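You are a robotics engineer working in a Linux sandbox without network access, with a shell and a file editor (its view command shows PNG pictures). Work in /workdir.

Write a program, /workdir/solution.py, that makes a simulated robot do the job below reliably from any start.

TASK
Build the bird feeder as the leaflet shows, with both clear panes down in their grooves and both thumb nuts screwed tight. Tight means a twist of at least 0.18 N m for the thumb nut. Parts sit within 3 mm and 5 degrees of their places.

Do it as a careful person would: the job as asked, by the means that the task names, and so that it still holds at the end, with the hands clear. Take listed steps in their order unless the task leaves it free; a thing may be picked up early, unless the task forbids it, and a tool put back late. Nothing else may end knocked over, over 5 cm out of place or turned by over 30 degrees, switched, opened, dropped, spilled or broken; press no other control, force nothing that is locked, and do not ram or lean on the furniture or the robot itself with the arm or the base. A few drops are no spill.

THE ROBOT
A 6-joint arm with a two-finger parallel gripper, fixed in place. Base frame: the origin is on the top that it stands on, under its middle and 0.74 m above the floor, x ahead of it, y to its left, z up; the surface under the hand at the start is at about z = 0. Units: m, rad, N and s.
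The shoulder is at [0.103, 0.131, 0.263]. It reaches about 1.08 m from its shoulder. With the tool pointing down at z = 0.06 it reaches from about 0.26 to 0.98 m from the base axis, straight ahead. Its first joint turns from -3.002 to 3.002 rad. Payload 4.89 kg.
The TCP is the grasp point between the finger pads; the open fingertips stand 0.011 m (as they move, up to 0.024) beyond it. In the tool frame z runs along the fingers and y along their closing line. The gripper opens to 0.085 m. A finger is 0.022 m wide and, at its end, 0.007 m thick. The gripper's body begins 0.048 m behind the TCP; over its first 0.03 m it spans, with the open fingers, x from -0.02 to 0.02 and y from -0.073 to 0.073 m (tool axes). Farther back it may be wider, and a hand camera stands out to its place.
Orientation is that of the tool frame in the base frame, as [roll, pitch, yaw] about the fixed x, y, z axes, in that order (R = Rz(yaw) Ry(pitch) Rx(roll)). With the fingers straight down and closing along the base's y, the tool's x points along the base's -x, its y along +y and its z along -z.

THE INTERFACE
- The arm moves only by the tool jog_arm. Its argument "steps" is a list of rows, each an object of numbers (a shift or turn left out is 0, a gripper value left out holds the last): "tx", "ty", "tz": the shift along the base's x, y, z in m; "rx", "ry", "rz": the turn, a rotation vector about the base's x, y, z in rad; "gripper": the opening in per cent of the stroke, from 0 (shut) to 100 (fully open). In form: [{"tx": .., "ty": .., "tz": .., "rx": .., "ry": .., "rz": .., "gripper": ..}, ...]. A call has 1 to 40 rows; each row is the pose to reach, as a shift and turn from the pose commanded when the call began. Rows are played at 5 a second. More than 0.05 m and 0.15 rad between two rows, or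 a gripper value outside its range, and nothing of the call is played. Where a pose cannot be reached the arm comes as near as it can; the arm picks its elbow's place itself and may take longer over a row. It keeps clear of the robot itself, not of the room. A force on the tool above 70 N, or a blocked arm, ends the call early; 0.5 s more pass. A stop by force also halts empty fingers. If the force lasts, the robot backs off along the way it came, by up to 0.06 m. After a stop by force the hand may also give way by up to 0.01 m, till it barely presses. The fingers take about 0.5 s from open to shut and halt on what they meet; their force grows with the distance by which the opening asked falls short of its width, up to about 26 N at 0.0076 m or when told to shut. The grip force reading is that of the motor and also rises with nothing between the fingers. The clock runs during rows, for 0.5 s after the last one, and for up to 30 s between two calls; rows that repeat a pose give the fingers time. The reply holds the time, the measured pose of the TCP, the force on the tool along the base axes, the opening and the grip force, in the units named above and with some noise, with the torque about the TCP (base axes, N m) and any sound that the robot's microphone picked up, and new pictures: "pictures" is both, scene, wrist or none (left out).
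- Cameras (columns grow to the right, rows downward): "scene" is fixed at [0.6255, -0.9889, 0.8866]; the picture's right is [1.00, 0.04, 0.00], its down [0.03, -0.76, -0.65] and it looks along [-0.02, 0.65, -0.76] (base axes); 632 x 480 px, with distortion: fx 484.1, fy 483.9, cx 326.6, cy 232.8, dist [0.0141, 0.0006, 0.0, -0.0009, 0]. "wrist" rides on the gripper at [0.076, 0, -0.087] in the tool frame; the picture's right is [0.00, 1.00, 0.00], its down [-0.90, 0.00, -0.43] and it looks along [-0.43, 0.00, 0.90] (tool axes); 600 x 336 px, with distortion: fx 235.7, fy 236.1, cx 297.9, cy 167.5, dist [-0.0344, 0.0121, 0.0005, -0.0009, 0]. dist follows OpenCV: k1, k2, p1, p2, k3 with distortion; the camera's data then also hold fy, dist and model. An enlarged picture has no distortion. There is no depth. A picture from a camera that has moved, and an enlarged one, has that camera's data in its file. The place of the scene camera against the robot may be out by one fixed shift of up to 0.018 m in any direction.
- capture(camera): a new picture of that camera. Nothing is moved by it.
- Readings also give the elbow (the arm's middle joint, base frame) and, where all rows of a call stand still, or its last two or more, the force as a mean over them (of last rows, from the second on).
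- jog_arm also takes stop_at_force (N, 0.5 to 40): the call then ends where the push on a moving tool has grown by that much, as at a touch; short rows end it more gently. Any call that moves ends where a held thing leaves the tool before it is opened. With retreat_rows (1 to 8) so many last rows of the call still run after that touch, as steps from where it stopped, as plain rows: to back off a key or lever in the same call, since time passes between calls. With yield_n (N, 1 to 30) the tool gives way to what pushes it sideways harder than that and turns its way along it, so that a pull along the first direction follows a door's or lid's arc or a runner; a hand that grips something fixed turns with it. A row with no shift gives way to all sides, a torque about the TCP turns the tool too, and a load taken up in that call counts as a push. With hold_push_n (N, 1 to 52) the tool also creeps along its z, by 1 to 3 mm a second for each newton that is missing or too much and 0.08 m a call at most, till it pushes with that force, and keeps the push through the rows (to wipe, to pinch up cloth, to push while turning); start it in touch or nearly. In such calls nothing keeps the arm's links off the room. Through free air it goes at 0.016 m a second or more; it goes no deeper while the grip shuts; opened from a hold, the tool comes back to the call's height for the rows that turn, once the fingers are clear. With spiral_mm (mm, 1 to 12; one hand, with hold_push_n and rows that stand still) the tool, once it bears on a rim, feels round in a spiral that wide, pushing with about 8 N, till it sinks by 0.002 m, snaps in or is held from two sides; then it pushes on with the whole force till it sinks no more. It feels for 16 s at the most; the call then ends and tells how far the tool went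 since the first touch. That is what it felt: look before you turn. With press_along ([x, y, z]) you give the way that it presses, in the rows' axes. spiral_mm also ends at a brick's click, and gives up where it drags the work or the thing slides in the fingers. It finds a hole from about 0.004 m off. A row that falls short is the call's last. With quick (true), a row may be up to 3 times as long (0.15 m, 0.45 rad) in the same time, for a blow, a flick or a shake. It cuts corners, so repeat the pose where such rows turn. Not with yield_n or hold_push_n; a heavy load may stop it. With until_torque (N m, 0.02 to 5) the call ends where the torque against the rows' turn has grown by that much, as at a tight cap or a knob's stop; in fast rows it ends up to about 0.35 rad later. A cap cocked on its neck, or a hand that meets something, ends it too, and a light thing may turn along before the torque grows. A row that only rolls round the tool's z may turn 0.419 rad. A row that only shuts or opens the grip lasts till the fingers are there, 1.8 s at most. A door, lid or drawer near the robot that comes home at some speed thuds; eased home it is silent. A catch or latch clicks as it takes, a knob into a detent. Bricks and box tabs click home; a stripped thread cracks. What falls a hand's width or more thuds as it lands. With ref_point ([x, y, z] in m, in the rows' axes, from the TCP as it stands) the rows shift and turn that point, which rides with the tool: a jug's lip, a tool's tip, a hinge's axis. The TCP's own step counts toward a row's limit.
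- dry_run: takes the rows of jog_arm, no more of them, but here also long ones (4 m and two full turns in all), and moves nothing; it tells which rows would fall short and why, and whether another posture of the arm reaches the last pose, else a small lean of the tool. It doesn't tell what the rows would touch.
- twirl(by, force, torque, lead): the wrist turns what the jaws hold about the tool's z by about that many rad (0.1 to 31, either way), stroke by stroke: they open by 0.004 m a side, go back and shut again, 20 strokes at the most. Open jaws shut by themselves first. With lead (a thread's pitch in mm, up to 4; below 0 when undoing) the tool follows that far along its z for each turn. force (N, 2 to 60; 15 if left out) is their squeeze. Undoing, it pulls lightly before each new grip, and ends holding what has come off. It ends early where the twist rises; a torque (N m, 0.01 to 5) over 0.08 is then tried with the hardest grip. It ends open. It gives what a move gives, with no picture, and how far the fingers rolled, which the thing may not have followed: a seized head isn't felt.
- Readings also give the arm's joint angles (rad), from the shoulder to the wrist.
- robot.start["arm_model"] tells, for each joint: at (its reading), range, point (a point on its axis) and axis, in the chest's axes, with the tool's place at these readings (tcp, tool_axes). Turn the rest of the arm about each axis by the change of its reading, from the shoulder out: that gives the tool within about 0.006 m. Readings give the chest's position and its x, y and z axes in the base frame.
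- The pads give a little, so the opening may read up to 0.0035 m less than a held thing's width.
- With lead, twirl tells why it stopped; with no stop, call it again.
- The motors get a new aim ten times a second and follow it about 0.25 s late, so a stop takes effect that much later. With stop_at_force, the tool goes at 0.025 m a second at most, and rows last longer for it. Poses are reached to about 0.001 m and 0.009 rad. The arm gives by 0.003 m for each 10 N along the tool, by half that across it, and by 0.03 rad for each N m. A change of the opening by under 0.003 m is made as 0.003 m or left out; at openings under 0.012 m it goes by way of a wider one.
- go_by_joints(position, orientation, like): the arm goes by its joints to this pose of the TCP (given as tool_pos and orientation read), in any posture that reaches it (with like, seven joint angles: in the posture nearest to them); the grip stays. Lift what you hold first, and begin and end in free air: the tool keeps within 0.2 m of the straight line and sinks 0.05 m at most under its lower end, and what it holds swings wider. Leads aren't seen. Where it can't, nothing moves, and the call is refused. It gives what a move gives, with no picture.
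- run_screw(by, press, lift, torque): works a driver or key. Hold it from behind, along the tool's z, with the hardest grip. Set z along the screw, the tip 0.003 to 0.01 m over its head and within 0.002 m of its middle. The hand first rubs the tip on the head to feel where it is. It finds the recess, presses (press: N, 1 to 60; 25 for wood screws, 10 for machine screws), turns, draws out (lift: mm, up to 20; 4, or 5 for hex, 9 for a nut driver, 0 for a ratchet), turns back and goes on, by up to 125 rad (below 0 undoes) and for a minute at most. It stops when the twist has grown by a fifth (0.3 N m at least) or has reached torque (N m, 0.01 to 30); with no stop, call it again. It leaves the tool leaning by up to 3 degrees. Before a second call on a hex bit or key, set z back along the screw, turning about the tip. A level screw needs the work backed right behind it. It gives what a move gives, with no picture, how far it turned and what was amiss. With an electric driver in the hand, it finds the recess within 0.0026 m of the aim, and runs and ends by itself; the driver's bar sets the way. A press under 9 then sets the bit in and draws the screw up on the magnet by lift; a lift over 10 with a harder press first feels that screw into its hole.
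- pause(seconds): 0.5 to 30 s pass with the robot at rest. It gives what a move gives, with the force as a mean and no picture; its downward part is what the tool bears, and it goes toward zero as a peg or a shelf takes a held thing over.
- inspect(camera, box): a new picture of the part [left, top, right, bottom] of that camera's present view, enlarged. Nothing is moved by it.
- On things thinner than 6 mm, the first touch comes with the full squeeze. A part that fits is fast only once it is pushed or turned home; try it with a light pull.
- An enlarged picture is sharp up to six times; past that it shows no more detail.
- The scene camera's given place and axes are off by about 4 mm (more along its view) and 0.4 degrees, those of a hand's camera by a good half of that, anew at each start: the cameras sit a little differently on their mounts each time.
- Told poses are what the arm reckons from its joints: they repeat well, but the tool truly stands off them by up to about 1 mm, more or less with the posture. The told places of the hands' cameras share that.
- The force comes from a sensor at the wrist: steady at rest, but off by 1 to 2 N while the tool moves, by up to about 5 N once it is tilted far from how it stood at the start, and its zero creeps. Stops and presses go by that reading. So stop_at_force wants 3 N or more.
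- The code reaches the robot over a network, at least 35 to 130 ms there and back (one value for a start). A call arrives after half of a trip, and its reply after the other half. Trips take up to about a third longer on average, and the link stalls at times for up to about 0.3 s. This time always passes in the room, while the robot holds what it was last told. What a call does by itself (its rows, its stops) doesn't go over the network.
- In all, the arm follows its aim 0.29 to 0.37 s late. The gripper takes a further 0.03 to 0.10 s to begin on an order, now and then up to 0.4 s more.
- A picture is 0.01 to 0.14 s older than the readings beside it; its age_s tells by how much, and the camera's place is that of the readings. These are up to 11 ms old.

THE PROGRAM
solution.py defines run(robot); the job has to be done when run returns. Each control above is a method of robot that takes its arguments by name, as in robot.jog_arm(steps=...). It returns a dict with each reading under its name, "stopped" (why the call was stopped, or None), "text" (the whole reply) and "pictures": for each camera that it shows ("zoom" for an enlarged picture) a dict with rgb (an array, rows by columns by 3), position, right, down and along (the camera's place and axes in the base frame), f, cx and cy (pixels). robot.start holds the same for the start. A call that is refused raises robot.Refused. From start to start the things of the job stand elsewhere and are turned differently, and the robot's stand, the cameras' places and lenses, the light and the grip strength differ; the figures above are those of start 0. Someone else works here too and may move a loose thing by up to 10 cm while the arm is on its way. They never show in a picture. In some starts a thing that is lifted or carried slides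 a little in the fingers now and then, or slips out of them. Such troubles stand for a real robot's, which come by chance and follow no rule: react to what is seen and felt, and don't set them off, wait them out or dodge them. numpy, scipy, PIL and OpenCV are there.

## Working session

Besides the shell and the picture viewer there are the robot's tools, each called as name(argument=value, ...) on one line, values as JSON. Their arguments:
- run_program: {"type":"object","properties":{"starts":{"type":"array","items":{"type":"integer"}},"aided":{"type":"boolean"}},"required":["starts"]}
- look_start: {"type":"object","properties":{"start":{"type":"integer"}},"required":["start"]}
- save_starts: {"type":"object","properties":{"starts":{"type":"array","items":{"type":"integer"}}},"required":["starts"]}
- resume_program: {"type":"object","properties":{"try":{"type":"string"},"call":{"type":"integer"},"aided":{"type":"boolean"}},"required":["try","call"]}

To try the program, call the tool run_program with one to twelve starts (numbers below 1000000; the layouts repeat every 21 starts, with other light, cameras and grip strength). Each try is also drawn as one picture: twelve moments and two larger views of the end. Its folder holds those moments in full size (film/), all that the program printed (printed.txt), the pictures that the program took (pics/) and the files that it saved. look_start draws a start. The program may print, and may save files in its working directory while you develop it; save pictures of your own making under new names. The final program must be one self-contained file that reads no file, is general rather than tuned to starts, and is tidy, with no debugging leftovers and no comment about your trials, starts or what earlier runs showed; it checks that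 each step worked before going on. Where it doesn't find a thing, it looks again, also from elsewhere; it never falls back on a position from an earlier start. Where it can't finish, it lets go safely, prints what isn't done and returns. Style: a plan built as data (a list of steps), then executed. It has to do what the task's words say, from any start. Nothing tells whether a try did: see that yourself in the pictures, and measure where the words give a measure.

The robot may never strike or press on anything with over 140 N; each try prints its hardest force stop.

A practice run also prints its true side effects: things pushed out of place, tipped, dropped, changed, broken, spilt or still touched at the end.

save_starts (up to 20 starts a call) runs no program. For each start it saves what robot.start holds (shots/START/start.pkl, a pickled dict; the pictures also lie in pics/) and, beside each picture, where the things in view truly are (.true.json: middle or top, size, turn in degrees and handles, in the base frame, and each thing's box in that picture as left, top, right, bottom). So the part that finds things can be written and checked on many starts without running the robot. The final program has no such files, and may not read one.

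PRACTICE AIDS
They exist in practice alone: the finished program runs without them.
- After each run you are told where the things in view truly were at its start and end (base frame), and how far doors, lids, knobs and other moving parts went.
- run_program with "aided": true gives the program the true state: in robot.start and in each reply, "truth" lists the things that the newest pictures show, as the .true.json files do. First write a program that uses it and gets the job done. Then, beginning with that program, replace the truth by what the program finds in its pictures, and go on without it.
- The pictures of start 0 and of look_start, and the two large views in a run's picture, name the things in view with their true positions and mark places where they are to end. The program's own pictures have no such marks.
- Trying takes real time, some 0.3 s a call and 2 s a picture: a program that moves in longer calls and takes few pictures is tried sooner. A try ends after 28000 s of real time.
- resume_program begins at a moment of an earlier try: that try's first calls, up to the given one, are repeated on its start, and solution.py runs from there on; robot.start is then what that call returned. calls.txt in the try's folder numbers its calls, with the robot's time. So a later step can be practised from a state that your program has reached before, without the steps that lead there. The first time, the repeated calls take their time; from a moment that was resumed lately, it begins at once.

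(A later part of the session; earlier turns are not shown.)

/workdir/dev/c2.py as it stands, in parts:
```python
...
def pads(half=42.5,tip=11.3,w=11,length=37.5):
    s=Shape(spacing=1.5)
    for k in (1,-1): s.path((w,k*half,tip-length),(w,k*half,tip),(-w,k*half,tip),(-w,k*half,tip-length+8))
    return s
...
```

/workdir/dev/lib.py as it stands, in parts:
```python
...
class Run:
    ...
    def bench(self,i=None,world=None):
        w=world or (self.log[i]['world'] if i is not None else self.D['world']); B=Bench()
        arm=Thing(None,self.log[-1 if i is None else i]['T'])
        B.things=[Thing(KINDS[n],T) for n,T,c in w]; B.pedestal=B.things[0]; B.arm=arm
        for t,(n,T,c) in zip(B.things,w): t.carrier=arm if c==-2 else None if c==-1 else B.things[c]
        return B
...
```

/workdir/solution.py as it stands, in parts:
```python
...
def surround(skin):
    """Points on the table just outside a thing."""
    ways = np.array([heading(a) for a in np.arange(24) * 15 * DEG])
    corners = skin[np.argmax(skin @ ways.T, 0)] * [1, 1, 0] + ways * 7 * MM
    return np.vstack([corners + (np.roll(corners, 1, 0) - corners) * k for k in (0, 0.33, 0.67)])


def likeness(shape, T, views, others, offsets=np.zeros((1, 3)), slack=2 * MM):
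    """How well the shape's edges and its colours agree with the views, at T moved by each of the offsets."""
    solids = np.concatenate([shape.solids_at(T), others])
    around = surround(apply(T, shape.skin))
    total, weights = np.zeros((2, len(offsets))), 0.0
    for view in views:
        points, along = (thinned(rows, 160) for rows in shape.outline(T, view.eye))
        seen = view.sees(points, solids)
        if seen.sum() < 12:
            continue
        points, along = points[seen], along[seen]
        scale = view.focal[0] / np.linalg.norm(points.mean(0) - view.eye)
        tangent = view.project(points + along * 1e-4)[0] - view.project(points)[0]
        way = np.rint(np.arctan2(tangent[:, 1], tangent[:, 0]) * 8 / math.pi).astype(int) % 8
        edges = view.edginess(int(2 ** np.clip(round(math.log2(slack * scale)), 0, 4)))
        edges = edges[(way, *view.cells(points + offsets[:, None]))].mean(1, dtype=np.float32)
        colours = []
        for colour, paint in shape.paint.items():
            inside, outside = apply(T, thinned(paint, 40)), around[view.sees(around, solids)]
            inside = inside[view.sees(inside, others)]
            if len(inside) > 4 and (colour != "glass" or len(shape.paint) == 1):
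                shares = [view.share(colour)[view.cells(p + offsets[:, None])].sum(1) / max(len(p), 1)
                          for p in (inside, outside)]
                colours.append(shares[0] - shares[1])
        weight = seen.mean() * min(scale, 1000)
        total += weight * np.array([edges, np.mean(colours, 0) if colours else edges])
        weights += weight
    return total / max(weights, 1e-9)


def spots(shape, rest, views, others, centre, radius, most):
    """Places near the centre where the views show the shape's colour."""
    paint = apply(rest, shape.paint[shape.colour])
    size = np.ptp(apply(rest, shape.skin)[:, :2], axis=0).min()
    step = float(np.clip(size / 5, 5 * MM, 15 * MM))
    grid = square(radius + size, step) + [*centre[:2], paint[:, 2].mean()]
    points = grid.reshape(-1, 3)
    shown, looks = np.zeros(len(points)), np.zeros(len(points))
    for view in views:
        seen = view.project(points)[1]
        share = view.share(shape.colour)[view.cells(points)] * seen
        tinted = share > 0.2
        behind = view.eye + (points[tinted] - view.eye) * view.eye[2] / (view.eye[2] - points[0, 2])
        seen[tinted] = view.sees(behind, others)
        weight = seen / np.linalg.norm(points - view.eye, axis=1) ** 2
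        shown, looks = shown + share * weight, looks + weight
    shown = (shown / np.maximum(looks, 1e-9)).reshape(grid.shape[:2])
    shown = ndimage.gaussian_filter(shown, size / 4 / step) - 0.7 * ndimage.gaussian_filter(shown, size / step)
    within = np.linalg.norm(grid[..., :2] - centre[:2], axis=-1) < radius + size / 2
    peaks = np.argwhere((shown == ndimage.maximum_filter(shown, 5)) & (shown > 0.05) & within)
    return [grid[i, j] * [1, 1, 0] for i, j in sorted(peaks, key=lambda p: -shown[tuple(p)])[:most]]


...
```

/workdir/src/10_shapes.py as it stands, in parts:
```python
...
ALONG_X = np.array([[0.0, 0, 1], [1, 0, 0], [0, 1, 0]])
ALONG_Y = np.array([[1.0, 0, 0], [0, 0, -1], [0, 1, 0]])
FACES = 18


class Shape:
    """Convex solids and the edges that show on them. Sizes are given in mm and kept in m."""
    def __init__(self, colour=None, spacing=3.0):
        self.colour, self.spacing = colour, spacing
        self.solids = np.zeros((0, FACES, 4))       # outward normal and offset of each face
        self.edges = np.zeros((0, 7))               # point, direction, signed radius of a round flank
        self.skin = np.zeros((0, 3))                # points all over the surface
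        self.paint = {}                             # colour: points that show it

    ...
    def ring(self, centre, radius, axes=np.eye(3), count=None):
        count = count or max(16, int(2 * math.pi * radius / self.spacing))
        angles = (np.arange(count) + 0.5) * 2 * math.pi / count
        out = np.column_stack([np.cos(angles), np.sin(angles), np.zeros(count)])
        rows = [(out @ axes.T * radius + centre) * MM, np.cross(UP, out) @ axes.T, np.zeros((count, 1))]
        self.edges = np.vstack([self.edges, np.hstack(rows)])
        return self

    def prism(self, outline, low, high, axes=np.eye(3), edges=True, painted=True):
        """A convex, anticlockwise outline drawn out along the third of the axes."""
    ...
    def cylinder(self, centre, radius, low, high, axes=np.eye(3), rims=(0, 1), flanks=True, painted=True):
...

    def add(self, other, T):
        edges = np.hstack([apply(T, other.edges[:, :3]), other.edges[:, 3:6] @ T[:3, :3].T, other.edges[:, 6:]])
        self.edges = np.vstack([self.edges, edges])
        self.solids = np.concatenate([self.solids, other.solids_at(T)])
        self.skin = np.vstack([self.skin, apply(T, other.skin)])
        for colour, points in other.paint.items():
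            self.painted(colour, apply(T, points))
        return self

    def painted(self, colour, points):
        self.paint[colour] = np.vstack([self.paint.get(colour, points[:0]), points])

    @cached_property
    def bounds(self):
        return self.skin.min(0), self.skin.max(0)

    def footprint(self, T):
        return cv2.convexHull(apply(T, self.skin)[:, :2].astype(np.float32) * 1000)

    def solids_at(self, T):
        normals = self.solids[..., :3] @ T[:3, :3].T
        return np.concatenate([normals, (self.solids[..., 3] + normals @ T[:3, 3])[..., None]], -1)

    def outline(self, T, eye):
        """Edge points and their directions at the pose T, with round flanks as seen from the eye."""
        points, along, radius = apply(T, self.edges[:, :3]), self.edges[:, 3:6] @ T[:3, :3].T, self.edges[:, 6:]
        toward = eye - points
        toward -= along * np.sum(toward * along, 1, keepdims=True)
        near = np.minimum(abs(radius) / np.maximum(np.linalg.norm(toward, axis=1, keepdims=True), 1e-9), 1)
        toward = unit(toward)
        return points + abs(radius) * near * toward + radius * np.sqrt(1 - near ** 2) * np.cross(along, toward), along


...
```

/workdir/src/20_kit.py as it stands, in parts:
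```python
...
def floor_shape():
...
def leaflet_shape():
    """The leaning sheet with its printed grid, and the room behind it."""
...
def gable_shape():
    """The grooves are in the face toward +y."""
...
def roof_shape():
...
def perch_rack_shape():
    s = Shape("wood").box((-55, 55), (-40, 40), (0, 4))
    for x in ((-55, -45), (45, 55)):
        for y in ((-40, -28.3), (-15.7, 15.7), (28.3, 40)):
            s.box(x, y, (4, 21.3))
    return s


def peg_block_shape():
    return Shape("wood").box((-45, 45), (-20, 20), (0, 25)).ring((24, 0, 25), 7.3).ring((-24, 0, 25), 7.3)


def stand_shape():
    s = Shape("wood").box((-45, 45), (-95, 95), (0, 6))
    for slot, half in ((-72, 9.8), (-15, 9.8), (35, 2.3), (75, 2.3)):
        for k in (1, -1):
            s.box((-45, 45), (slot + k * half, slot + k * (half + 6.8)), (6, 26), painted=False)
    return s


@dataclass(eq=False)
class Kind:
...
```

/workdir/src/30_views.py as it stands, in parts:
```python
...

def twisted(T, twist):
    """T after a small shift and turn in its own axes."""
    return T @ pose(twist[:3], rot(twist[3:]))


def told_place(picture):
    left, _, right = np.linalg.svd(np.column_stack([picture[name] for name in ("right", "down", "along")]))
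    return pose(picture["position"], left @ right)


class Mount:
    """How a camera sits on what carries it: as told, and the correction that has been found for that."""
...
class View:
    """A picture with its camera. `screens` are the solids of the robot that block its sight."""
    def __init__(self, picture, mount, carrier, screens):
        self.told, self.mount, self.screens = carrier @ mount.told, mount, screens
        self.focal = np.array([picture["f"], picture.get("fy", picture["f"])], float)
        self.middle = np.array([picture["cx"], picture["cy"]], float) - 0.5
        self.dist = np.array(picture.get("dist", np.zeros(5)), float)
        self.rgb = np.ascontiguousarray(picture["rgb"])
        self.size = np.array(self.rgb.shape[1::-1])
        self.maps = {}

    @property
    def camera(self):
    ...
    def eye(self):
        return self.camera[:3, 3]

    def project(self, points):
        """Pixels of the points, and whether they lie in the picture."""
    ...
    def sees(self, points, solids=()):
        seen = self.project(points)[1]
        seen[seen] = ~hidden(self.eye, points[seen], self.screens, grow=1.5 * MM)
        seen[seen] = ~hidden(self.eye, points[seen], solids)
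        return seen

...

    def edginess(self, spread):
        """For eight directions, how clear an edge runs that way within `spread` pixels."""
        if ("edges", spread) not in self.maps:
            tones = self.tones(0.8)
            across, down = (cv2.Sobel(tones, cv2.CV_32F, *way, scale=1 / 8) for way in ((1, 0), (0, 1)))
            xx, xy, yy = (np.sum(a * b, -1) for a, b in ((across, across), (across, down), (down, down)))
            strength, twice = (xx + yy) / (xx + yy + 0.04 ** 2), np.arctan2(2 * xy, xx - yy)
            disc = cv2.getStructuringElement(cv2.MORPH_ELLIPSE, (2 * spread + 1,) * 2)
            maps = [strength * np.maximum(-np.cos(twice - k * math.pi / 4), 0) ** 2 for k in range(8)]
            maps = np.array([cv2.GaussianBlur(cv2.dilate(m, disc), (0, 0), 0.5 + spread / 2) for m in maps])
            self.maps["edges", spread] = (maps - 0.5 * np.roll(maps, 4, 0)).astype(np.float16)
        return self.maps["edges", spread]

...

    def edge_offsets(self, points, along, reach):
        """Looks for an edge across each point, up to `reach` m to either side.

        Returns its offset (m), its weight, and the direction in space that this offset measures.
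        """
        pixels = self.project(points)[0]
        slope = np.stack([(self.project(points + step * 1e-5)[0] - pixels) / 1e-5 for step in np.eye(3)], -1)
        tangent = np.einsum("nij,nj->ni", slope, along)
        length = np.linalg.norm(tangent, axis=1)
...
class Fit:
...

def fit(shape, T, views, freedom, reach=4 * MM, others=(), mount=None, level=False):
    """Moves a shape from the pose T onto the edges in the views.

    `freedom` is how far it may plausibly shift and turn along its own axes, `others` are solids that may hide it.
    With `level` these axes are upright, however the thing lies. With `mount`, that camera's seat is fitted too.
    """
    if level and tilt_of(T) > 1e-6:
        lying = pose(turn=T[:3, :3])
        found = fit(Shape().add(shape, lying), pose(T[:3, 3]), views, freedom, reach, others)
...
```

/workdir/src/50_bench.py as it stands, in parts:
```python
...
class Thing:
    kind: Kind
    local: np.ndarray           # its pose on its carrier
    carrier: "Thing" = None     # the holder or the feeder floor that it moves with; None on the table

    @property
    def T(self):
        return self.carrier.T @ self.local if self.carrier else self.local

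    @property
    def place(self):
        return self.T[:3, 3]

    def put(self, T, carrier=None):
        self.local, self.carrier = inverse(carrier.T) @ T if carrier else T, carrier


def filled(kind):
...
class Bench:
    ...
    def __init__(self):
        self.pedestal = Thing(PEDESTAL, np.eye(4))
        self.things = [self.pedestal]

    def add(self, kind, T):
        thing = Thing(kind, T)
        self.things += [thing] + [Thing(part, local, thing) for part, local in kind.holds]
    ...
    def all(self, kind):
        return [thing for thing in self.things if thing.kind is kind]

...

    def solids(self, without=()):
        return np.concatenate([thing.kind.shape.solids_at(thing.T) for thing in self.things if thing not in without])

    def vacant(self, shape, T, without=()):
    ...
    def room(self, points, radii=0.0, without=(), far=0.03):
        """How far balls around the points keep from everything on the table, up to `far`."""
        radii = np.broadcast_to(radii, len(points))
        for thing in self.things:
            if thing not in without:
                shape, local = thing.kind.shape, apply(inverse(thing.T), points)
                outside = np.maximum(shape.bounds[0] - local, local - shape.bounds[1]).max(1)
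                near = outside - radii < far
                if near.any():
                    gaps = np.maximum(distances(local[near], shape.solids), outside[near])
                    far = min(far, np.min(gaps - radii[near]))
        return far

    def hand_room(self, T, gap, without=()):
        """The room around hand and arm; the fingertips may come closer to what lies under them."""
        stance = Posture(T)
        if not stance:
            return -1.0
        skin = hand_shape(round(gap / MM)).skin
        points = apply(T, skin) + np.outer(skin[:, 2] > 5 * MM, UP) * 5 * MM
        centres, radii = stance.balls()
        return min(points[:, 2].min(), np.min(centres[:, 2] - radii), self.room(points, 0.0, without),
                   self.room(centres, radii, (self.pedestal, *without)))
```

View /workdir/runs/014_start5/film.png

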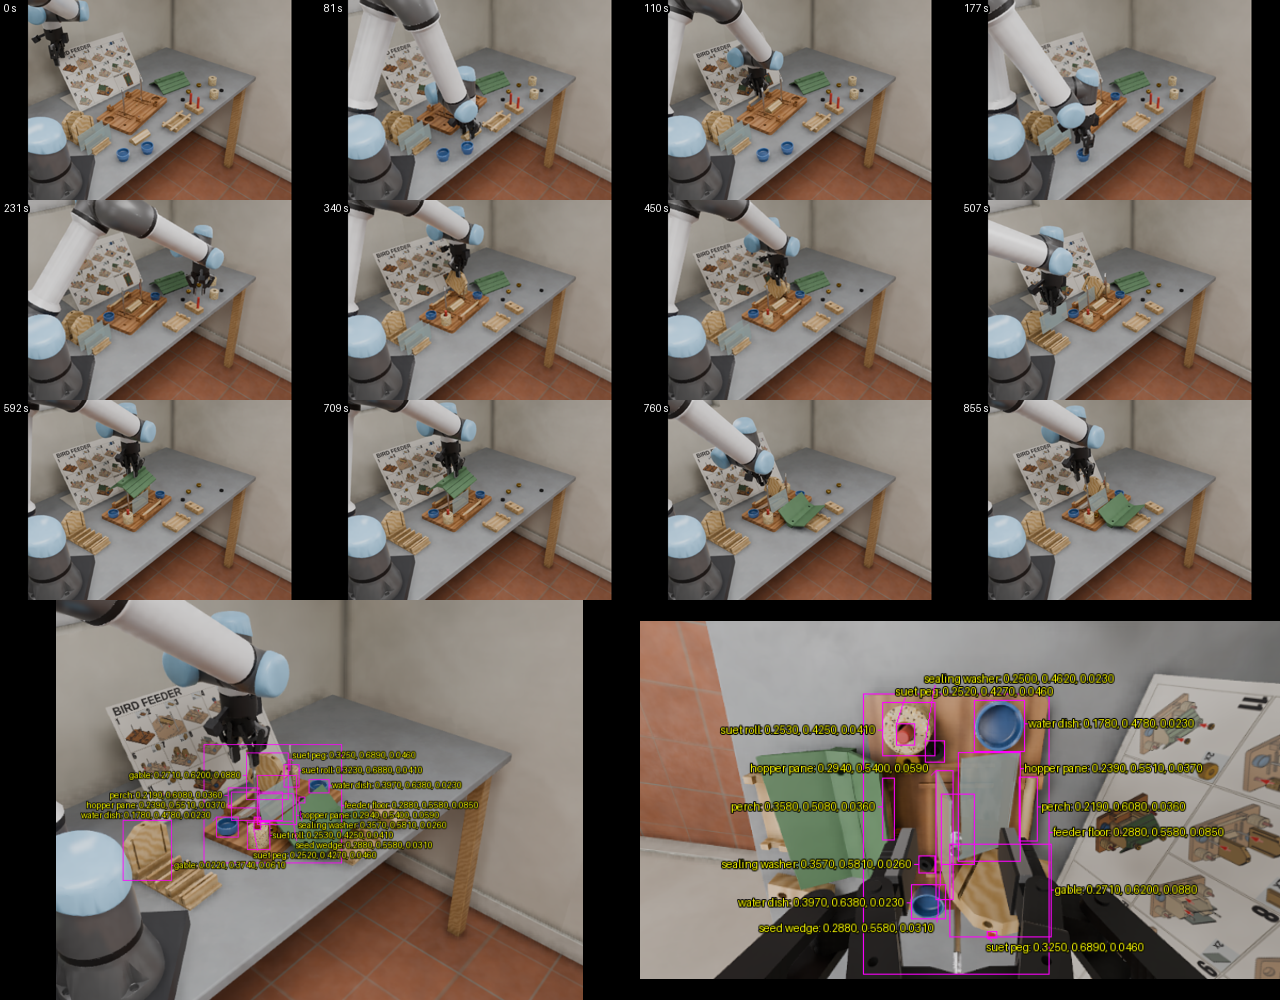

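```bash
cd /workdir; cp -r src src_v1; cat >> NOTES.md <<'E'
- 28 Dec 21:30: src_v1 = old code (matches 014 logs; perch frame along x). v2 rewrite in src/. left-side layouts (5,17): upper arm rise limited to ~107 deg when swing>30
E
cat > src/00_head.py <<'E'
"""Builds the bird feeder of the leaflet with a six-joint arm, a parallel gripper and two cameras."""
import copy
import math
from dataclasses import dataclass
from functools import cache, cached_property
from itertools import islice

import cv2
import numpy as np
from scipy import ndimage
from scipy.spatial.transform import Rotation

MM = 0.001
DEG = math.pi / 180
UP = np.array([0.0, 0.0, 1.0])


class Trouble(Exception):
    """A step did not work out; the message says what was seen or felt."""


# ---------------------------------------------------------------- geometry

def unit(v):
    v = np.asarray(v, float)
    return v / np.maximum(np.linalg.norm(v, axis=-1, keepdims=True), 1e-12)


def rot(vector):
    return cv2.Rodrigues(np.asarray(vector, float))[0]


def rotvec(matrix):
    return Rotation.from_matrix(matrix).as_rotvec()


def pose(position=(0, 0, 0), turn=None):
    T = np.eye(4)
    T[:3, 3] = position
    if turn is not None:
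        T[:3, :3] = turn
    return T


def flat(x=0.0, y=0.0, z=0.0, yaw=0.0):
    return pose((x, y, z), rot(UP * yaw))


def inverse(T):
    return pose(-T[:3, :3].T @ T[:3, 3], T[:3, :3].T)


def apply(T, points):
    return np.asarray(points, float) @ T[:3, :3].T + T[:3, 3]


def shifted(T, by):
    return pose(T[:3, 3] + by, T[:3, :3])


def at_height(T, height):
    return shifted(T, UP * (height - T[2, 3]))


def twisted(T, twist):
    """T after a shift and a turn in its own axes."""
    return T @ pose(twist[:3], rot(twist[3:]))


def yaw_of(T):
    return math.atan2(T[1, 0], T[0, 0])


def tilt_of(T):
    return math.acos(np.clip(T[2, 2], -1, 1))


def levelled(T):
    return flat(T[0, 3], T[1, 3], 0, yaw_of(T))


def wrap(angle, period=2 * math.pi):
    return (angle + period / 2) % period - period / 2


def heading(angle):
    return np.array([math.cos(angle), math.sin(angle), 0.0])


def apart(A, B):
    """Distance and angle between two poses."""
    cosine = (np.sum(A[:3, :3] * B[:3, :3]) - 1) / 2
    return math.dist(A[:3, 3], B[:3, 3]), math.acos(min(max(cosine, -1), 1))


def between(A, B, share):
    turn = rot(rotvec(B[:3, :3] @ A[:3, :3].T) * share)
    return pose(A[:3, 3] + (B[:3, 3] - A[:3, 3]) * share, turn @ A[:3, :3])


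def straight(A, B, step=0.045, turn=0.135):
    """Poses from A (left out) to B, at most so far apart."""
    distance, angle = apart(A, B)
    count = max(1, math.ceil(max(distance / step, angle / turn)))
    return [between(A, B, (i + 1) / count) for i in range(count)]


def hand(position, facing, lean=0.0):
    """Tool pose with the fingers down, the camera looking toward `facing`, the fingertips leaning that way."""
    ahead = heading(facing)
    side = np.cross(UP, ahead)
    return pose(position, rot(-side * lean) @ np.column_stack([-ahead, side, -UP]))


def thinned(rows, most):
    return np.asarray(rows)[np.linspace(0, len(rows) - 1, min(most, len(rows))).astype(int)]


def square(radius, step):
    """Level offsets on a grid."""
    ticks = np.arange(-math.ceil(radius / step), math.ceil(radius / step) + 1) * step
    return np.stack([*np.meshgrid(ticks, ticks, indexing="ij"), np.zeros((len(ticks),) * 2)], -1)


def leeway(x, y, z, roll, pitch, yaw):
    """How far a pose may plausibly be off, given in mm and degrees."""
    return np.array([x * MM, y * MM, z * MM, roll * DEG, pitch * DEG, yaw * DEG])
E
python3 - <<'E'
import re
s=open('/workdir/src/10_shapes.py').read()
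s=s.replace('''FACES = 18
''','''FACES = 18
NO_SOLIDS = np.zeros((0, FACES, 4))
''')
s=s.replace('''        self.solids = np.zeros((0, FACES, 4))       # outward normal and offset of each face''','''        self.solids = NO_SOLIDS                     # outward normal and offset of each face''')
s=s.replace('''    def add(self, other, T):''','''    def turned(self, radius, height, chamfer):
        """An upright cylinder with both rims chamfered."""
        self.cylinder((0, 0), radius, chamfer, height - chamfer)
        self.skin = np.vstack([self.skin, [(0, 0, 0), (0, 0, height * MM)]])
        return self

    def add(self, other, T):''')
s=s.replace('''    def footprint(self, T):''','''    @cached_property
    def middle(self):
        return sum(self.bounds) / 2

    @cached_property
    def radius(self):
        return np.linalg.norm(self.skin - self.middle, axis=1).max()

    def footprint(self, T):''')
s=s.replace('''        points, along, radius = apply(T, self.edges[:, :3]), self.edges[:, 3:6] @ T[:3, :3].T, self.edges[:, 6:]
        toward = eye - points
        toward -= along * np.sum(toward * along, 1, keepdims=True)
        near = np.minimum(abs(radius) / np.maximum(np.linalg.norm(toward, axis=1, keepdims=True), 1e-9), 1)
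        toward = unit(toward)
        return points + abs(radius) * near * toward + radius * np.sqrt(1 - near ** 2) * np.cross(along, toward), along
''','''        return outline(self.edges, T, eye)


def outline(edges, T, eye):
    """Edge points and their directions at one pose or at many, with round flanks as seen from the eye."""
    turn, radius = np.swapaxes(T[..., :3, :3], -1, -2), edges[:, 6:]
    points, along = edges[:, :3] @ turn + T[..., None, :3, 3], edges[:, 3:6] @ turn
    if not radius.any():
        return points, along
    toward = eye - points
    toward -= along * np.sum(toward * along, -1, keepdims=True)
    near = np.minimum(abs(radius) / np.maximum(np.linalg.norm(toward, axis=-1, keepdims=True), 1e-9), 1)
    toward = unit(toward)
    return points + abs(radius) * near * toward + radius * np.sqrt(1 - near ** 2) * np.cross(along, toward), along
''')
s=s.replace('''
    def outline(self, T, eye):
        """Edge points and their directions at the pose T, with round flanks as seen from the eye."""
        return outline(self.edges, T, eye)
''','')
s+='''

class Relief:
    """The height of what stands on the table, on a grid, with everything made `margin` wider."""
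    CELL, HALF = 4 * MM, 330

    def __init__(self, things, margin=0.0):
        self.heights = np.zeros((2 * self.HALF + 1,) * 2, np.float32)
        for thing in things:
            cells = self.cells(thing.skin)
            window = tuple(slice(max(k.min() - 1, 0), min(k.max() + 2, len(self.heights))) for k in cells)
            places = (np.moveaxis(np.mgrid[window], 0, -1) - self.HALF) * self.CELL
            for faces in thing.kind.shape.solids_at(thing.T):
                slope, rise = faces[:, :2], np.where(abs(faces[:, 2]) < 1e-6, 1e-6, faces[:, 2])
                levels = (faces[:, 3] + np.linalg.norm(slope, axis=1) * self.CELL / 2 - places @ slope.T) / rise
                top, bottom = levels[..., rise > 0].min(-1), levels[..., rise < 0].max(-1)
                self.heights[window] = np.maximum(self.heights[window], np.where(top > bottom, top, 0))
        disc = cv2.getStructuringElement(cv2.MORPH_ELLIPSE, (2 * round(margin / self.CELL) + 1,) * 2)
        self.heights = cv2.dilate(self.heights, disc)

    def cells(self, points):
        cells = np.clip(np.rint(points[..., :2] / self.CELL).astype(int) + self.HALF, 0, 2 * self.HALF)
        return cells[..., 0], cells[..., 1]

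    def under(self, points):
        return self.heights[self.cells(points)]

    def sunk(self, points):
        """How far a set of points has to rise to be above everything."""
        return np.max(self.under(points) - points[..., 2], -1)
'''
open('/workdir/src/10_shapes.py','w').write(s)

s=open('/workdir/src/20_kit.py').read()
s=s[:s.index('@dataclass(eq=False)')]+'''def round_shapes():
    perch, peg = Shape("wood").turned(6, 150, 0.8), Shape("red", 2).turned(6, 80, 1.2)
    dish = Shape("blue").cylinder((0, 0), 24.8, 17, 33.7).cylinder((0, 0), 20.6, 0, 17, rims=(0,))
    roll, washer = Shape("wood", 1.5).turned(23.1, 45, 2), Shape("black", 1.5).turned(11, 10, 0.55)
    nut = Shape("brass", 1.5).cylinder((0, 0), 13.5, 5.8, 15.2, rims=(0,)).cylinder((0, 0), 8, 0, 6, painted=False)
    rings = ((peg, 4.9, (0, 80)), (dish, 21.6, (33.7,)), (roll, 7.6, (1.9, 43.1)), (washer, 4.45, (0.8, 9.2)),
             (nut, 12.65, (16,)), (nut, 4.8, (0, 16)))
    for shape, radius, heights in rings:
        for height in heights:
            shape.ring((0, 0, height), radius)
    return perch, dish, peg, roll, washer, nut


@dataclass
class Pinch:
    """Where the fingers may close on a part, in mm."""
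    point: tuple
    width: float
    depth: float                # how far the fingertips may go beyond the point
    axis: tuple = (0, 1, 0)


@dataclass(eq=False)
class Kind:
    """A sort of thing. Its origin is under its middle when its z is up."""
    name: str
    shape: Shape
    turns: int = 2              # it looks the same at this many turns about z; 0 if it is round
    pinches: tuple = ()         # the best first
    lies: tuple = ((0, 0),)     # roll and pitch at which it can rest, the usual one first
    flips: bool = False         # it looks the same upside down
    propped: int = 0            # so many of its lies need its holder
    holds: tuple = ()           # (kind, pose) of what a holder comes with

    @cached_property
    def rests(self):
        """For each of its lies, its pose on the table with its middle over the origin."""
        turns = Rotation.from_euler("xy", self.lies, degrees=True).as_matrix()
        return [pose([*-(R @ self.shape.middle)[:2], -np.min(self.shape.skin @ R[2])], R) for R in turns]

    @cached_property
    def likes(self):
        """The turns after which it looks the same."""
        turns = [flat(yaw=yaw) for yaw in np.linspace(0, 2 * math.pi, self.turns or 24, endpoint=False)]
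        over = pose(2 * self.shape.middle, rot((math.pi, 0, 0)))
        return np.array(turns + [T @ over for T in turns] * self.flips)

    def nearest(self, T, like):
        """Of the poses in which it looks as at T, the one turned nearest to `like`."""
        T = min(T @ self.likes, key=lambda U: apart(U, like)[1])
        return T if self.turns else T @ flat(yaw=yaw_of(inverse(T) @ like))


def along_z(width, depth, *heights):
    return tuple(Pinch((0, 0, height), width, depth) for height in heights)


UPRIGHT, LYING, ON_ITS_SIDE, UPSIDE_DOWN = (0, 0), (0, 90), (90, 0), (180, 0)
ROUND = dict(zip(("perch", "dish", "peg", "roll", "washer", "nut"), round_shapes()))

WEDGE = Kind("seed wedge", Shape("wood").prism([(-20, 0), (20, 0), (20, 12), (0, 26), (-20, 12)], -45, 45, ALONG_X), 2,
             (Pinch((22, 0, 7.5), 40, 4), Pinch((0, 0, 7.5), 40, 4), Pinch((20, 0, 13), 26, 6, UP)),
             (UPRIGHT, LYING, ON_ITS_SIDE, (145, 0)))
PERCH = Kind("perch", ROUND["perch"], 0, along_z(12, 8, 75, 45, 20), (LYING,), True)
DISH = Kind("water dish", ROUND["dish"], 0, along_z(50, 8, 26, 21) + along_z(41, 4, 7), (UPRIGHT, LYING, UPSIDE_DOWN))
PEG = Kind("suet peg", ROUND["peg"], 0, along_z(12, 10, 68, 45), (UPRIGHT, LYING), True, 1)
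ROLL = Kind("suet roll", ROUND["roll"], 0, along_z(46, 11, 30), (UPRIGHT, LYING), True)
GABLE = Kind("gable", gable_shape(), 1,
             (Pinch((0, 0, 98), 18, 10), *(Pinch((k * x, 0, z), 18, 10) for x, z in ((38, 76), (38, 40), (38, 14))
                                           for k in (1, -1)), Pinch((0, 0, 12), 18, 10)),
             (UPRIGHT, LYING, (0, -90), ON_ITS_SIDE, (-90, 0)))
PANE = Kind("pane", Shape("glass").box((-65, 65), (-1.5, 1.5), (0, 76)), 2,
            (Pinch((0, 0, 66), 3, 10), Pinch((45, 0, 62), 3, 10), Pinch((53, 0, 38), 3, 10),
             Pinch((0, 0, 38), 76, 1.2, UP), Pinch((30, 0, 38), 76, 1.2, UP)), (UPRIGHT, LYING, ON_ITS_SIDE), True, 2)
ROOF = Kind("roof", roof_shape(), 2, (Pinch((0, 0, 52), 28, 5), Pinch((35, 0, 52), 28, 5)))
WASHER = Kind("washer", ROUND["washer"], 0, along_z(22, 5.5, 7), (UPRIGHT, LYING), True)
NUT = Kind("thumb nut", ROUND["nut"], 0, along_z(27, 5, 11, 8), (UPRIGHT, LYING, UPSIDE_DOWN))

FLOOR = Kind("feeder floor", floor_shape())
LEAFLET = Kind("leaflet", leaflet_shape(), 1)
PEG_BLOCK = Kind("peg block", peg_block_shape(), holds=tuple((PEG, flat(x * MM, 0, 5 * MM)) for x in (24, -24)))
PERCH_RACK = Kind("perch rack", perch_rack_shape(),
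                  holds=tuple((PERCH, flat(0, y * MM, 14 * MM) @ PERCH.rests[0]) for y in (22, -22)))
STAND = Kind("gable stand", stand_shape(), 1, holds=tuple(
    (kind, flat(0, y * MM, 6 * MM)) for kind, y in ((GABLE, -72), (GABLE, -15), (PANE, 35), (PANE, 75))))
'''
open('/workdir/src/20_kit.py','w').write(s)

s=open('/workdir/src/30_views.py').read()
s=s.replace('''def twisted(T, twist):
    """T after a small shift and turn in its own axes."""
    return T @ pose(twist[:3], rot(twist[3:]))


''','')
s=s.replace('''        self.maps = {}

    @property''','''        self.maps, self.news = {}, 1.0

    @property''')
s=s.replace('''            strength, twice = (xx + yy) / (xx + yy + 0.04 ** 2), np.arctan2(2 * xy, xx - yy)''','''            strength, twice = self.news * (xx + yy) / (xx + yy + 0.04 ** 2), np.arctan2(2 * xy, xx - yy)''')
s=s.replace('''    def edginess(self, spread):
        """For eight directions, how clear an edge runs that way within `spread` pixels."""
''','''    def beside(self, things, colour):
        """This view with the edges of known things left out, and that colour counting for little on them."""
        view, share, news = copy.copy(self), self.share(colour).copy(), np.ones(self.size[::-1], np.float32)
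        solids = np.concatenate([thing.solids for thing in things])
        for thing in things:
            points, along = outline(thing.kind.shape.edges, thing.T, self.eye)
            seen = self.sees(points, solids)
            if seen.any():
                ends = points[seen, None] + along[seen, None] * np.array([[-2 * MM], [2 * MM]])
                cv2.polylines(news, np.rint(self.project(ends)[0]).astype(np.int32), False, 0.0, 4)
                if thing.kind.shape.colour == colour:
                    hull = cv2.convexHull(np.rint(self.project(thing.skin)[0]).astype(np.int32))
                    share = np.minimum(share, cv2.fillConvexPoly(np.ones_like(share), hull, 0.5))
        view.maps, view.news = {"hue": None, colour: share}, news
        return view

    def edginess(self, spread):
        """For eight directions, how clear an edge runs that way within `spread` pixels."""
''')
s=s.replace('''    def edge_offsets(self, points, along, reach):''','''    def directions(self, points, along):
        """Which of the eight directions each edge takes in the picture."""
        tangent = self.project(points + along * 1e-4)[0] - self.project(points)[0]
        return np.rint(np.arctan2(tangent[..., 1], tangent[..., 0]) * 8 / math.pi).astype(int) % 8

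    def pixels_for(self, length, place):
        """About how many pixels a length takes at that place, as a power of two."""
        return int(2 ** np.clip(round(math.log2(length * self.focal[0] / math.dist(place, self.eye))), 0, 4))

    def edge_offsets(self, points, along, reach):''')
s=s[:s.index('def fit(shape')]+'''def fit(shape, T, views, freedom, reach=4 * MM, others=NO_SOLIDS, frame=None, mount=None, play=np.zeros(6)):
    """Moves a shape from the pose T onto the edges in the views.

    `freedom` is its leeway in the axes of `frame` (its own if left out); `others` are solids that may hide it.
    With `mount`, that camera's seat is fitted too, with the leeway `play`.
    """
    frame = T if frame is None else frame
    local, seat = inverse(frame) @ T, mount.twist if mount else None
    spread, state = np.maximum(np.concatenate([freedom, play]), 1e-8), np.zeros(12)
    sight, match, count = [None] * len(views), 0.0, 0
    reaches = [reach] * 2 + [max(reach * 0.7 ** k, 0.8 * MM) for k in range(1, 9)]
    for turn, reach in enumerate(reaches):
        rows = []
        for i, view in enumerate(views):
            points, along = outline(shape.edges, T, view.eye)
            if turn % 4 == 0:
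                sight[i] = view.sees(points, np.concatenate([shape.solids_at(T), others]))
            points, along = points[sight[i]], along[sight[i]]
            if len(points):
                offset, weight, measure, scale = view.edge_offsets(points, along, reach)
                moves = [sign * part @ F[:3, :3] for sign, F in ((1, T @ inverse(local)), (-1, view.camera))
                         for part in (measure, np.cross(points - F[:3, 3], measure))]
                rows.append(np.column_stack([offset, weight, 0.08 * MM + 0.4 / scale, *moves]))
        if not rows:
            return Fit(T, 0.0, 0)
        rows = np.vstack(rows)
        offset, weight, noise, moves = rows[:, 0], rows[:, 1], rows[:, 2], rows[:, 3:] * spread
        change = np.zeros(12)
        for _ in range(4):
            trust = weight / (1 + ((offset - moves @ change) / (noise + reach / 4)) ** 2) ** 2 / (3 * noise) ** 2
            change = np.linalg.solve(moves.T * trust @ moves + np.eye(12), moves.T @ (trust * offset) - state / spread)
        state += change * spread
        T = twisted(frame, state[:6]) @ local
        if mount:
            mount.twist = seat + state[6:]
        match = float(np.mean((abs(offset - moves @ change) < 2.5 * noise) & (weight > 0.08)))
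        count = len(rows)
    return Fit(T, match, count)
'''
open('/workdir/src/30_views.py','w').write(s)
E
cat > src/35_search.py <<'E'


# ---------------------------------------------------------------- finding things

ON_TABLE = leeway(10, 10, 0, 0, 0, 5)
ANYHOW = leeway(5, 5, 5, 8, 8, 8)


def sure(found):
    return found.match > 0.42 and found.score > 1.15 or found.match > 0.85 and found.count > 60


def surround(skin):
    """Points on the table just outside a thing."""
    ways = np.array([heading(a) for a in np.arange(24) * 15 * DEG])
    corners = skin[np.argmax(skin @ ways.T, 0)] * [1, 1, 0] + ways * 7 * MM
    return np.vstack([corners + (np.roll(corners, 1, 0) - corners) * k for k in (0, 0.33, 0.67)])


def likeness(shape, T, views, others, offsets=np.zeros((1, 3)), slack=2 * MM):
    """How well the shape's edges and its colours agree with the views, at T moved by each of the offsets."""
    solids = np.concatenate([shape.solids_at(T), others])
    around = surround(apply(T, shape.skin))
    total, weights = np.zeros((2, len(offsets))), 0.0
    for view in views:
        points, along = outline(thinned(shape.edges, 160), T, view.eye)
        seen = view.sees(points, solids)
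        if seen.sum() < 12:
            continue
        points, along = points[seen], along[seen]
        edges = view.edginess(view.pixels_for(slack, points.mean(0)))
        edges = edges[(view.directions(points, along), *view.cells(points + offsets[:, None]))].mean(1, dtype=float)
        colours = []
        for colour, paint in shape.paint.items():
            inside, outside = apply(T, thinned(paint, 40)), around[view.sees(around, solids)]
            inside = inside[view.sees(inside, others)]
            if len(inside) > 4 and (colour != "glass" or len(shape.paint) == 1):
                shares = [view.share(colour)[view.cells(p + offsets[:, None])].sum(1) / max(len(p), 1)
                          for p in (inside, outside)]
                colours.append(shares[0] - shares[1])
        weight = seen.mean() * min(view.focal[0] / math.dist(points.mean(0), view.eye), 1000)
        total += weight * np.array([edges, np.mean(colours, 0) if colours else edges])
        weights += weight
    return total / max(weights, 1e-9)


def spots(shape, views, others, centre, radius, most):
    """Places near the centre where the views show the shape's colour."""
    size = np.ptp(shape.skin[:, :2], axis=0).min()
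    step = float(np.clip(size / 5, 5 * MM, 15 * MM))
    grid = square(radius + size, step) + [*centre[:2], shape.paint[shape.colour][:, 2].mean()]
    points = grid.reshape(-1, 3)
    shown, looks = np.zeros(len(points)), np.zeros(len(points))
    for view in views:
        seen = view.project(points)[1]
        share = view.share(shape.colour)[view.cells(points)] * seen
        tinted = share > 0.2
        behind = view.eye + (points[tinted] - view.eye) * view.eye[2] / (view.eye[2] - points[0, 2])
        seen[tinted] = view.sees(behind, others)
        weight = seen / np.linalg.norm(points - view.eye, axis=1) ** 2
        shown, looks = shown + share * weight, looks + weight
    shown = (shown / np.maximum(looks, 1e-9)).reshape(grid.shape[:2])
    shown = ndimage.gaussian_filter(shown, size / 4 / step) - 0.7 * ndimage.gaussian_filter(shown, size / step)
    within = np.linalg.norm(grid[..., :2] - centre[:2], axis=-1) < radius + size / 2
    peaks = np.argwhere((shown == ndimage.maximum_filter(shown, 5)) & (shown > 0.05) & within)
    return [grid[i, j] * [1, 1, 0] for i, j in sorted(peaks, key=lambda p: -shown[tuple(p)])[:most]]


def match_near(shape, yaws, views, others, place, radius):
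    """The best fit of the shape, upright on the table and turned by one of the yaws, around a place."""
    around = place + square(radius + shape.radius / 2, radius + shape.radius / 2).reshape(-1, 3) + UP * 0.01
    views = sorted((view for view in views if view.sees(around, others).any()),
                   key=lambda view: math.dist(view.eye, place) + (not view.sees(around[4:5], others)[0]))[:4]
    step, pitch = max(2.5 * MM, radius / 7), yaws[1] - yaws[0] if len(yaws) > 1 else 0.0
    while True:
        offsets, trials = square(radius, step).reshape(-1, 3), []
        for yaw in yaws:
            score = likeness(shape, flat(*place, yaw), views, others, offsets, step * 0.7).sum(0)
            trials.append((score.max(), place + offsets[score.argmax()], yaw))
        _, place, yaw = max(trials, key=lambda trial: trial[0])
        if step < 4.5 * MM:
            break
        radius, step, yaws = 3.5 * step, step / 3, np.unique(yaw + pitch * np.linspace(-1, 1, 5))
    found = fit(shape, flat(*place, yaw), views, ON_TABLE, max(1.5 * step, 4 * MM), others)
    found.colour = likeness(shape, found.T, views, others)[1, 0]
    return found


def search(shape, turns, views, others, centre, radius, most=6):
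    """Fits of the shape upright on the table within the radius of the centre, the best first."""
    size = np.linalg.norm(shape.skin[:, :2], axis=1).max()
    yaws = np.arange(0, 2 * math.pi / turns, max(7 * MM / size, 5 * DEG)) if turns else [0.0]
    fits = [match_near(shape, yaws, views, others, place, max(0.55 * size, 12 * MM))
            for place in spots(shape, views, others, centre, radius, most)]
    return sorted(fits, key=lambda found: -found.score)


class Tumble:
    """Searches for a part that may lie any way on the table or on other things."""

    def __init__(self, kind, views, things):
        self.kind, self.shape, self.relief = kind, kind.shape, Relief(things)
        self.views = [view.beside(things, kind.shape.colour) for view in views]
        self.random = np.random.default_rng(len(views))

    def dropped(self, places, turns):
        """Poses with the part's middle over the places, lowered until it touches."""
        poses = np.tile(np.eye(4), (len(places), 1, 1))
        poses[:, :3, :3], poses[:, :3, 3] = turns, places - turns @ self.shape.middle
        skin = thinned(self.shape.skin, 90) @ turns.swapaxes(1, 2) + poses[:, None, :3, 3]
        poses[:, 2, 3] += self.relief.sunk(skin)
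        return poses

    def scores(self, poses, slack):
        edges, paint = thinned(self.shape.edges, 48), thinned(self.shape.paint[self.shape.colour], 16)
        inside = paint @ poses[:, :3, :3].swapaxes(1, 2) + poses[:, None, :3, 3]
        total, looks = np.zeros(len(poses)), np.zeros(len(poses))
        for view in self.views:
            points, along = outline(edges, poses, view.eye)
            seen = view.project(inside)[1].mean(1)
            maps = view.edginess(view.pixels_for(slack, np.median(poses[:, :3, 3], 0)))
            score = maps[(view.directions(points, along), *view.cells(points))].mean(1, dtype=float)
            total += seen ** 4 * (score + 0.4 * view.share(self.shape.colour)[view.cells(inside)].mean(1))
            looks += seen ** 4
        return total / np.maximum(looks, 2)

    def scatter(self, centre, radius, count):
        """Random poses, most of them where the views show the part's colour."""
        places = (square(radius, max(radius / 90, 4 * MM)) + centre * [1, 1, 0]).reshape(-1, 3)
        places[:, 2] = self.relief.under(places) + 8 * MM
        seen = np.array([view.project(places)[1] for view in self.views])
        shown = np.array([view.share(self.shape.colour)[view.cells(places)] for view in self.views])
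        chance = ((seen * shown).sum(0) / np.maximum(seen.sum(0), 2)) ** 3
        chance += 0.02 * np.exp(-np.sum((places - centre)[:, :2] ** 2, 1) / 0.1 ** 2)
        places = self.random.choice(places, count, p=chance / chance.sum())
        places += self.random.normal(0, self.shape.radius / 3, (count, 3))
        rests = self.random.choice(np.array(self.kind.rests)[:, :3, :3], count)
        tilts = self.random.normal(0, 1, (count, 3)) * self.random.choice([0, 0, 0.15, 0.6], (count, 1))
        yaws = np.outer(self.random.uniform(0, 2 * math.pi, count), UP)
        return self.dropped(places, (Rotation.from_rotvec(tilts) * Rotation.from_rotvec(yaws)).as_matrix() @ rests)

    def climb(self, poses, slack, tries):
        """Each pose moved to the best of some random ones around it, the best first."""
        poses = np.repeat(poses, tries, 0)
        moved = (np.arange(len(poses)) % tries > 0)[:, None]
        shifts, turns = self.random.normal(0, slack, (2, len(poses), 3)) * moved
        turns[:, :2] *= self.random.random((len(poses), 1)) < 0.5
        turns = Rotation.from_rotvec(turns * 1.3 / self.shape.radius).as_matrix() @ poses[:, :3, :3]
        poses = self.dropped(poses[:, :3, :3] @ self.shape.middle + poses[:, :3, 3] + shifts, turns)
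        scores = np.concatenate([self.scores(part, slack) for part in np.array_split(poses, len(poses) // 3000 + 1)])
        best = scores.reshape(-1, tries).argmax(1) + np.arange(0, len(poses), tries)
        return poses[best[np.argsort(-scores[best])]]

    def candidates(self, centre, radius, most=8):
        """The likeliest poses that differ from one another."""
        slack = min(self.shape.radius / 4, 9 * MM)
        poses = self.climb(self.scatter(centre, radius, 24000), slack, 1)
        for count, share in ((600, 1), (400, 1), (300, 0.7), (200, 0.5), (120, 0.35), (80, 0.25), (60, 0.2)):
            poses = self.climb(poses[:count], max(slack * share, 1.2 * MM), 12)
        chosen = []
        for T in poses:
            gaps = (apart(self.kind.nearest(T, U), U) for U in chosen)
            if len(chosen) < most and all(distance > 5 * MM or angle > 8 * DEG for distance, angle in gaps):
                chosen.append(T)
        return chosen
E
cat > src/40_body.py <<'E'


# ---------------------------------------------------------------- the robot's body

STROKE = 85 * MM
PIVOT = np.array([0.06, 0.0, 0.263])            # where the first two joint axes cross
UPPER_ARM, FOREARM, SIDESTEP, WRIST, HAND = 0.425, 0.392, 0.134, 0.1, 0.242
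PEDESTAL = Kind("robot's stand", Shape().cylinder((0, 0), 128, 0, 20).box((-135, 152), (-222, 137), (68, 102))
                .cylinder((60, 0), 80, 102, 330))


def tip_of(gap):
    """How far the fingertips stand beyond the TCP at an opening."""
    return math.sqrt((57 * MM) ** 2 - (gap / 2 - 5.9 * MM) ** 2) - 32.4 * MM


def fingertips(gap):
    """Points on the ends of the fingers, a little back from the faces of the pads."""
    return np.array([(x * MM, k * (gap / 2 + y * MM), tip_of(gap)) for x in (-11, 0, 11) for y in (2, 7.5)
                     for k in (1, -1)])


@cache
def hand_shape(gap_mm):
    """The gripper with its camera in the tool frame. The first five solids are those that the camera sees."""
    half, tip = gap_mm / 2, tip_of(gap_mm * MM) / MM
    s = Shape()
    for k in (1, -1):
        finger = [(half, tip - 38), (half + 12.5, tip - 38), (half + 12.5, tip - 19), (half + 7.5, tip), (half, tip)]
        links = [(12, -85), (66 + half / 6, -85), (66 + half / 6, -60), (half + 34, tip - 46), (half + 14, tip - 34),
                 (half + 2, tip - 38)]
        for corners, width in ((finger, 11), (links, 19.5)):
            s.prism([(k * y, z) for y, z in corners][::k], -width, width, ALONG_X)
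    s.prism([(-38, -84), (38, -84), (38, -68), (19, -48), (-19, -48), (-38, -68)], -20, 20, ALONG_X)
    s.box((-54, -30), (-18, 18), (-120, -84)).cylinder((0, 0), 38, -200, -84)
    s.prism([(73, -116), (96, -105), (85, -83), (62, -94)], -14, 14, ALONG_Y)
    return s.prism([(37, -127), (68, -112), (68, -103), (37, -117)], -6, 6, ALONG_Y)


@cache
def link_shape(length_mm, radius_mm):
    return Shape().cylinder((0, 0), radius_mm, -radius_mm, length_mm + radius_mm)


class Posture:
    """How the arm stands with the tool at T. It is false where the arm can't stand so."""

    def __init__(self, T):
        self.T, self.wrist = T, T[:3, 3] - HAND * T[:3, 2]
        radius = max(math.hypot(*(self.wrist - PIVOT)[:2]), SIDESTEP)
        self.swing = math.atan2(*(self.wrist - PIVOT)[1::-1]) - math.asin(SIDESTEP / radius)
        self.ahead, self.side = heading(self.swing), heading(self.swing + math.pi / 2)
        self.link = unit((T[:3, 2] @ self.ahead) * UP - T[2, 2] * self.ahead)
        self.knuckle = self.wrist - WRIST * self.link - SIDESTEP * self.side
        out = self.knuckle - PIVOT
        self.bend = math.acos(min(max((out @ out - UPPER_ARM ** 2 - FOREARM ** 2) / (2 * UPPER_ARM * FOREARM), -1), 1))
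        self.rise = math.atan2(out[2], out @ self.ahead)
        self.rise += math.atan2(FOREARM * math.sin(self.bend), UPPER_ARM + FOREARM * math.cos(self.bend))
        self.roll = math.atan2(T[:3, 1] @ self.link, -T[:3, 0] @ self.link)
        steepest = np.interp(self.swing / DEG, (20, 35, 70, 95), (150, 105, 105, 96)) * DEG
        self.spare = min(radius - min(max(0.645 - self.wrist[2], 0.21), 0.295), 0.4 * (steepest - self.rise),
                         math.hypot(*(T[:3, 3] - PIVOT)[:2]) - 0.125)

    def __bool__(self):
        return bool(self.spare > 0 and 0.15 < self.bend < 2.8 and abs(self.roll) < 3.02 and abs(self.swing) < 2.9)

    def strain(self):
        """Grows toward the ends of the arm's range."""
        return (12 * max(0.5 - self.bend, 0) + 0.2 * abs(self.roll) + 4 * max(abs(self.roll) - 2.7, 0)
                + 60 * max(0.02 - self.spare, 0))

    def links(self):
        """Ends and radius of each link."""
        elbow = PIVOT + UPPER_ARM * (self.ahead * math.cos(self.rise) + UP * math.sin(self.rise))
        aside, down = SIDESTEP * self.side, self.T[:3, 2]
        return ((PIVOT + aside, elbow + aside, 0.062), (elbow + aside, elbow, 0.065), (elbow, self.knuckle, 0.05),
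                (self.knuckle, self.knuckle + aside, 0.05),
                (self.knuckle + aside - 0.02 * self.link, self.wrist, 0.048),
                (self.wrist - 0.02 * down, self.wrist + 0.06 * down, 0.048))

    def balls(self):
        """Centres and radii that cover the links."""
        balls = np.vstack([np.linspace([*a, size], [*b, size], int(math.dist(a, b) / 0.04) + 2)
                           for a, b, size in self.links()])
        return balls[:, :3], balls[:, 3]

    def solids(self):
        found = []
        for a, b, size in self.links():
            across = unit(np.cross(b - a, (0.6, 0.3, 0.1)))
            T = pose(a, np.column_stack([across, np.cross(unit(b - a), across), unit(b - a)]))
            found.append(link_shape(round(math.dist(a, b) / MM), size / MM + 8).solids_at(T))
        return np.concatenate(found)
E
cat > src/45_arm.py <<'E'


# ---------------------------------------------------------------- moving and looking

class Arm:
    """Drives the robot and keeps its latest readings."""

    def __init__(self, robot):
        self.robot = robot
        pictures = self.note(robot.start)["pictures"]
        self.mounts = {"wrist": Mount(inverse(self.T) @ told_place(pictures["wrist"])),
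                       "scene": Mount(told_place(pictures["scene"]))}
        self.overview = self.view("scene", pictures["scene"])

    def call(self, control, **arguments):
        try:
            return getattr(self.robot, control)(**arguments)
        except self.robot.Refused as refusal:
            raise Trouble(f"{control} was refused: {refusal}") from refusal

    def note(self, reply, aim=None):
        """Takes in a reply. Rows count from the commanded pose, which is tracked through the readings."""
        self.T = pose(reply["tool_pos"], Rotation.from_euler("xyz", reply["orientation"]).as_matrix())
        self.gap, self.stopped, self.force = reply["finger_gap"], reply["stopped"], np.array(reply["contact_force"])
        distance, angle = (0, 0) if aim is None else apart(aim, self.T)
        if not self.stopped and (distance > 6 * MM or angle > 3 * DEG):
            self.stopped = "it fell short of its aim"
        if aim is None or self.stopped:
            self.aim, self.moves = self.T, 1
        elif apart(aim, self.aim)[0] > 3 * MM and np.linalg.norm(self.force) < 4:
            self.moves += 1
            self.aim = between(aim, self.T, max(1 / self.moves, 0.12))
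        else:
            self.aim = aim
        return reply

    def rows(self, poses, opening=None):
        names = ("tx", "ty", "tz", "rx", "ry", "rz")
        grip = {} if opening is None else {"gripper": float(np.clip(100 * opening / STROKE, 0, 100))}
        moves = ([*T[:3, 3] - self.aim[:3, 3], *rotvec(T[:3, :3] @ self.aim[:3, :3].T)] for T in poses)
        return [{**dict(zip(names, map(float, move))), **grip} for move in moves]

    def reaches(self, poses):
        """Whether the robot itself finds the poses in reach."""
        return not self.call("dry_run", steps=self.rows(thinned(poses, 40))).get("would fall short")

    def move(self, *poses, opening=None, step=0.045, **options):
        """Goes through the poses in straight pieces. Returns whether it got there unstopped."""
        path = [T for A, B in zip((self.aim,) + poses, poses) for T in straight(A, B, step)]
        path.append(path[-1])
        while path:
            part, path = path[:38], path[38:]
            self.note(self.call("jog_arm", steps=self.rows(part, opening), **options), part[-1])
            if self.stopped:
                return False
            path = path and straight(self.aim, path[0]) + path[1:]
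        return True

    def grip(self, opening):
        self.note(self.call("jog_arm", steps=self.rows([self.aim] * 2, opening)), self.aim)

    def press(self, push, poses, **options):
        """Keeps up a downward push while going through the poses."""
        self.note(self.call("jog_arm", steps=self.rows(poses), hold_push_n=push, press_along=[0.0, 0.0, -1.0], **options))

    def view(self, camera, picture):
        screens = hand_shape(round(self.gap / MM)).solids_at(self.T)
        if camera == "wrist":
            return View(picture, self.mounts[camera], self.T, screens[:5])
        return View(picture, self.mounts[camera], np.eye(4), np.concatenate([screens, Posture(self.T).solids()]))

    def look(self, camera="wrist"):
        return self.view(camera, self.call("capture", camera=camera)["pictures"][camera])

    def look_closer(self, points, wide=None):
        """An enlarged view of these points: in the present wide wrist view, or else by the scene camera."""
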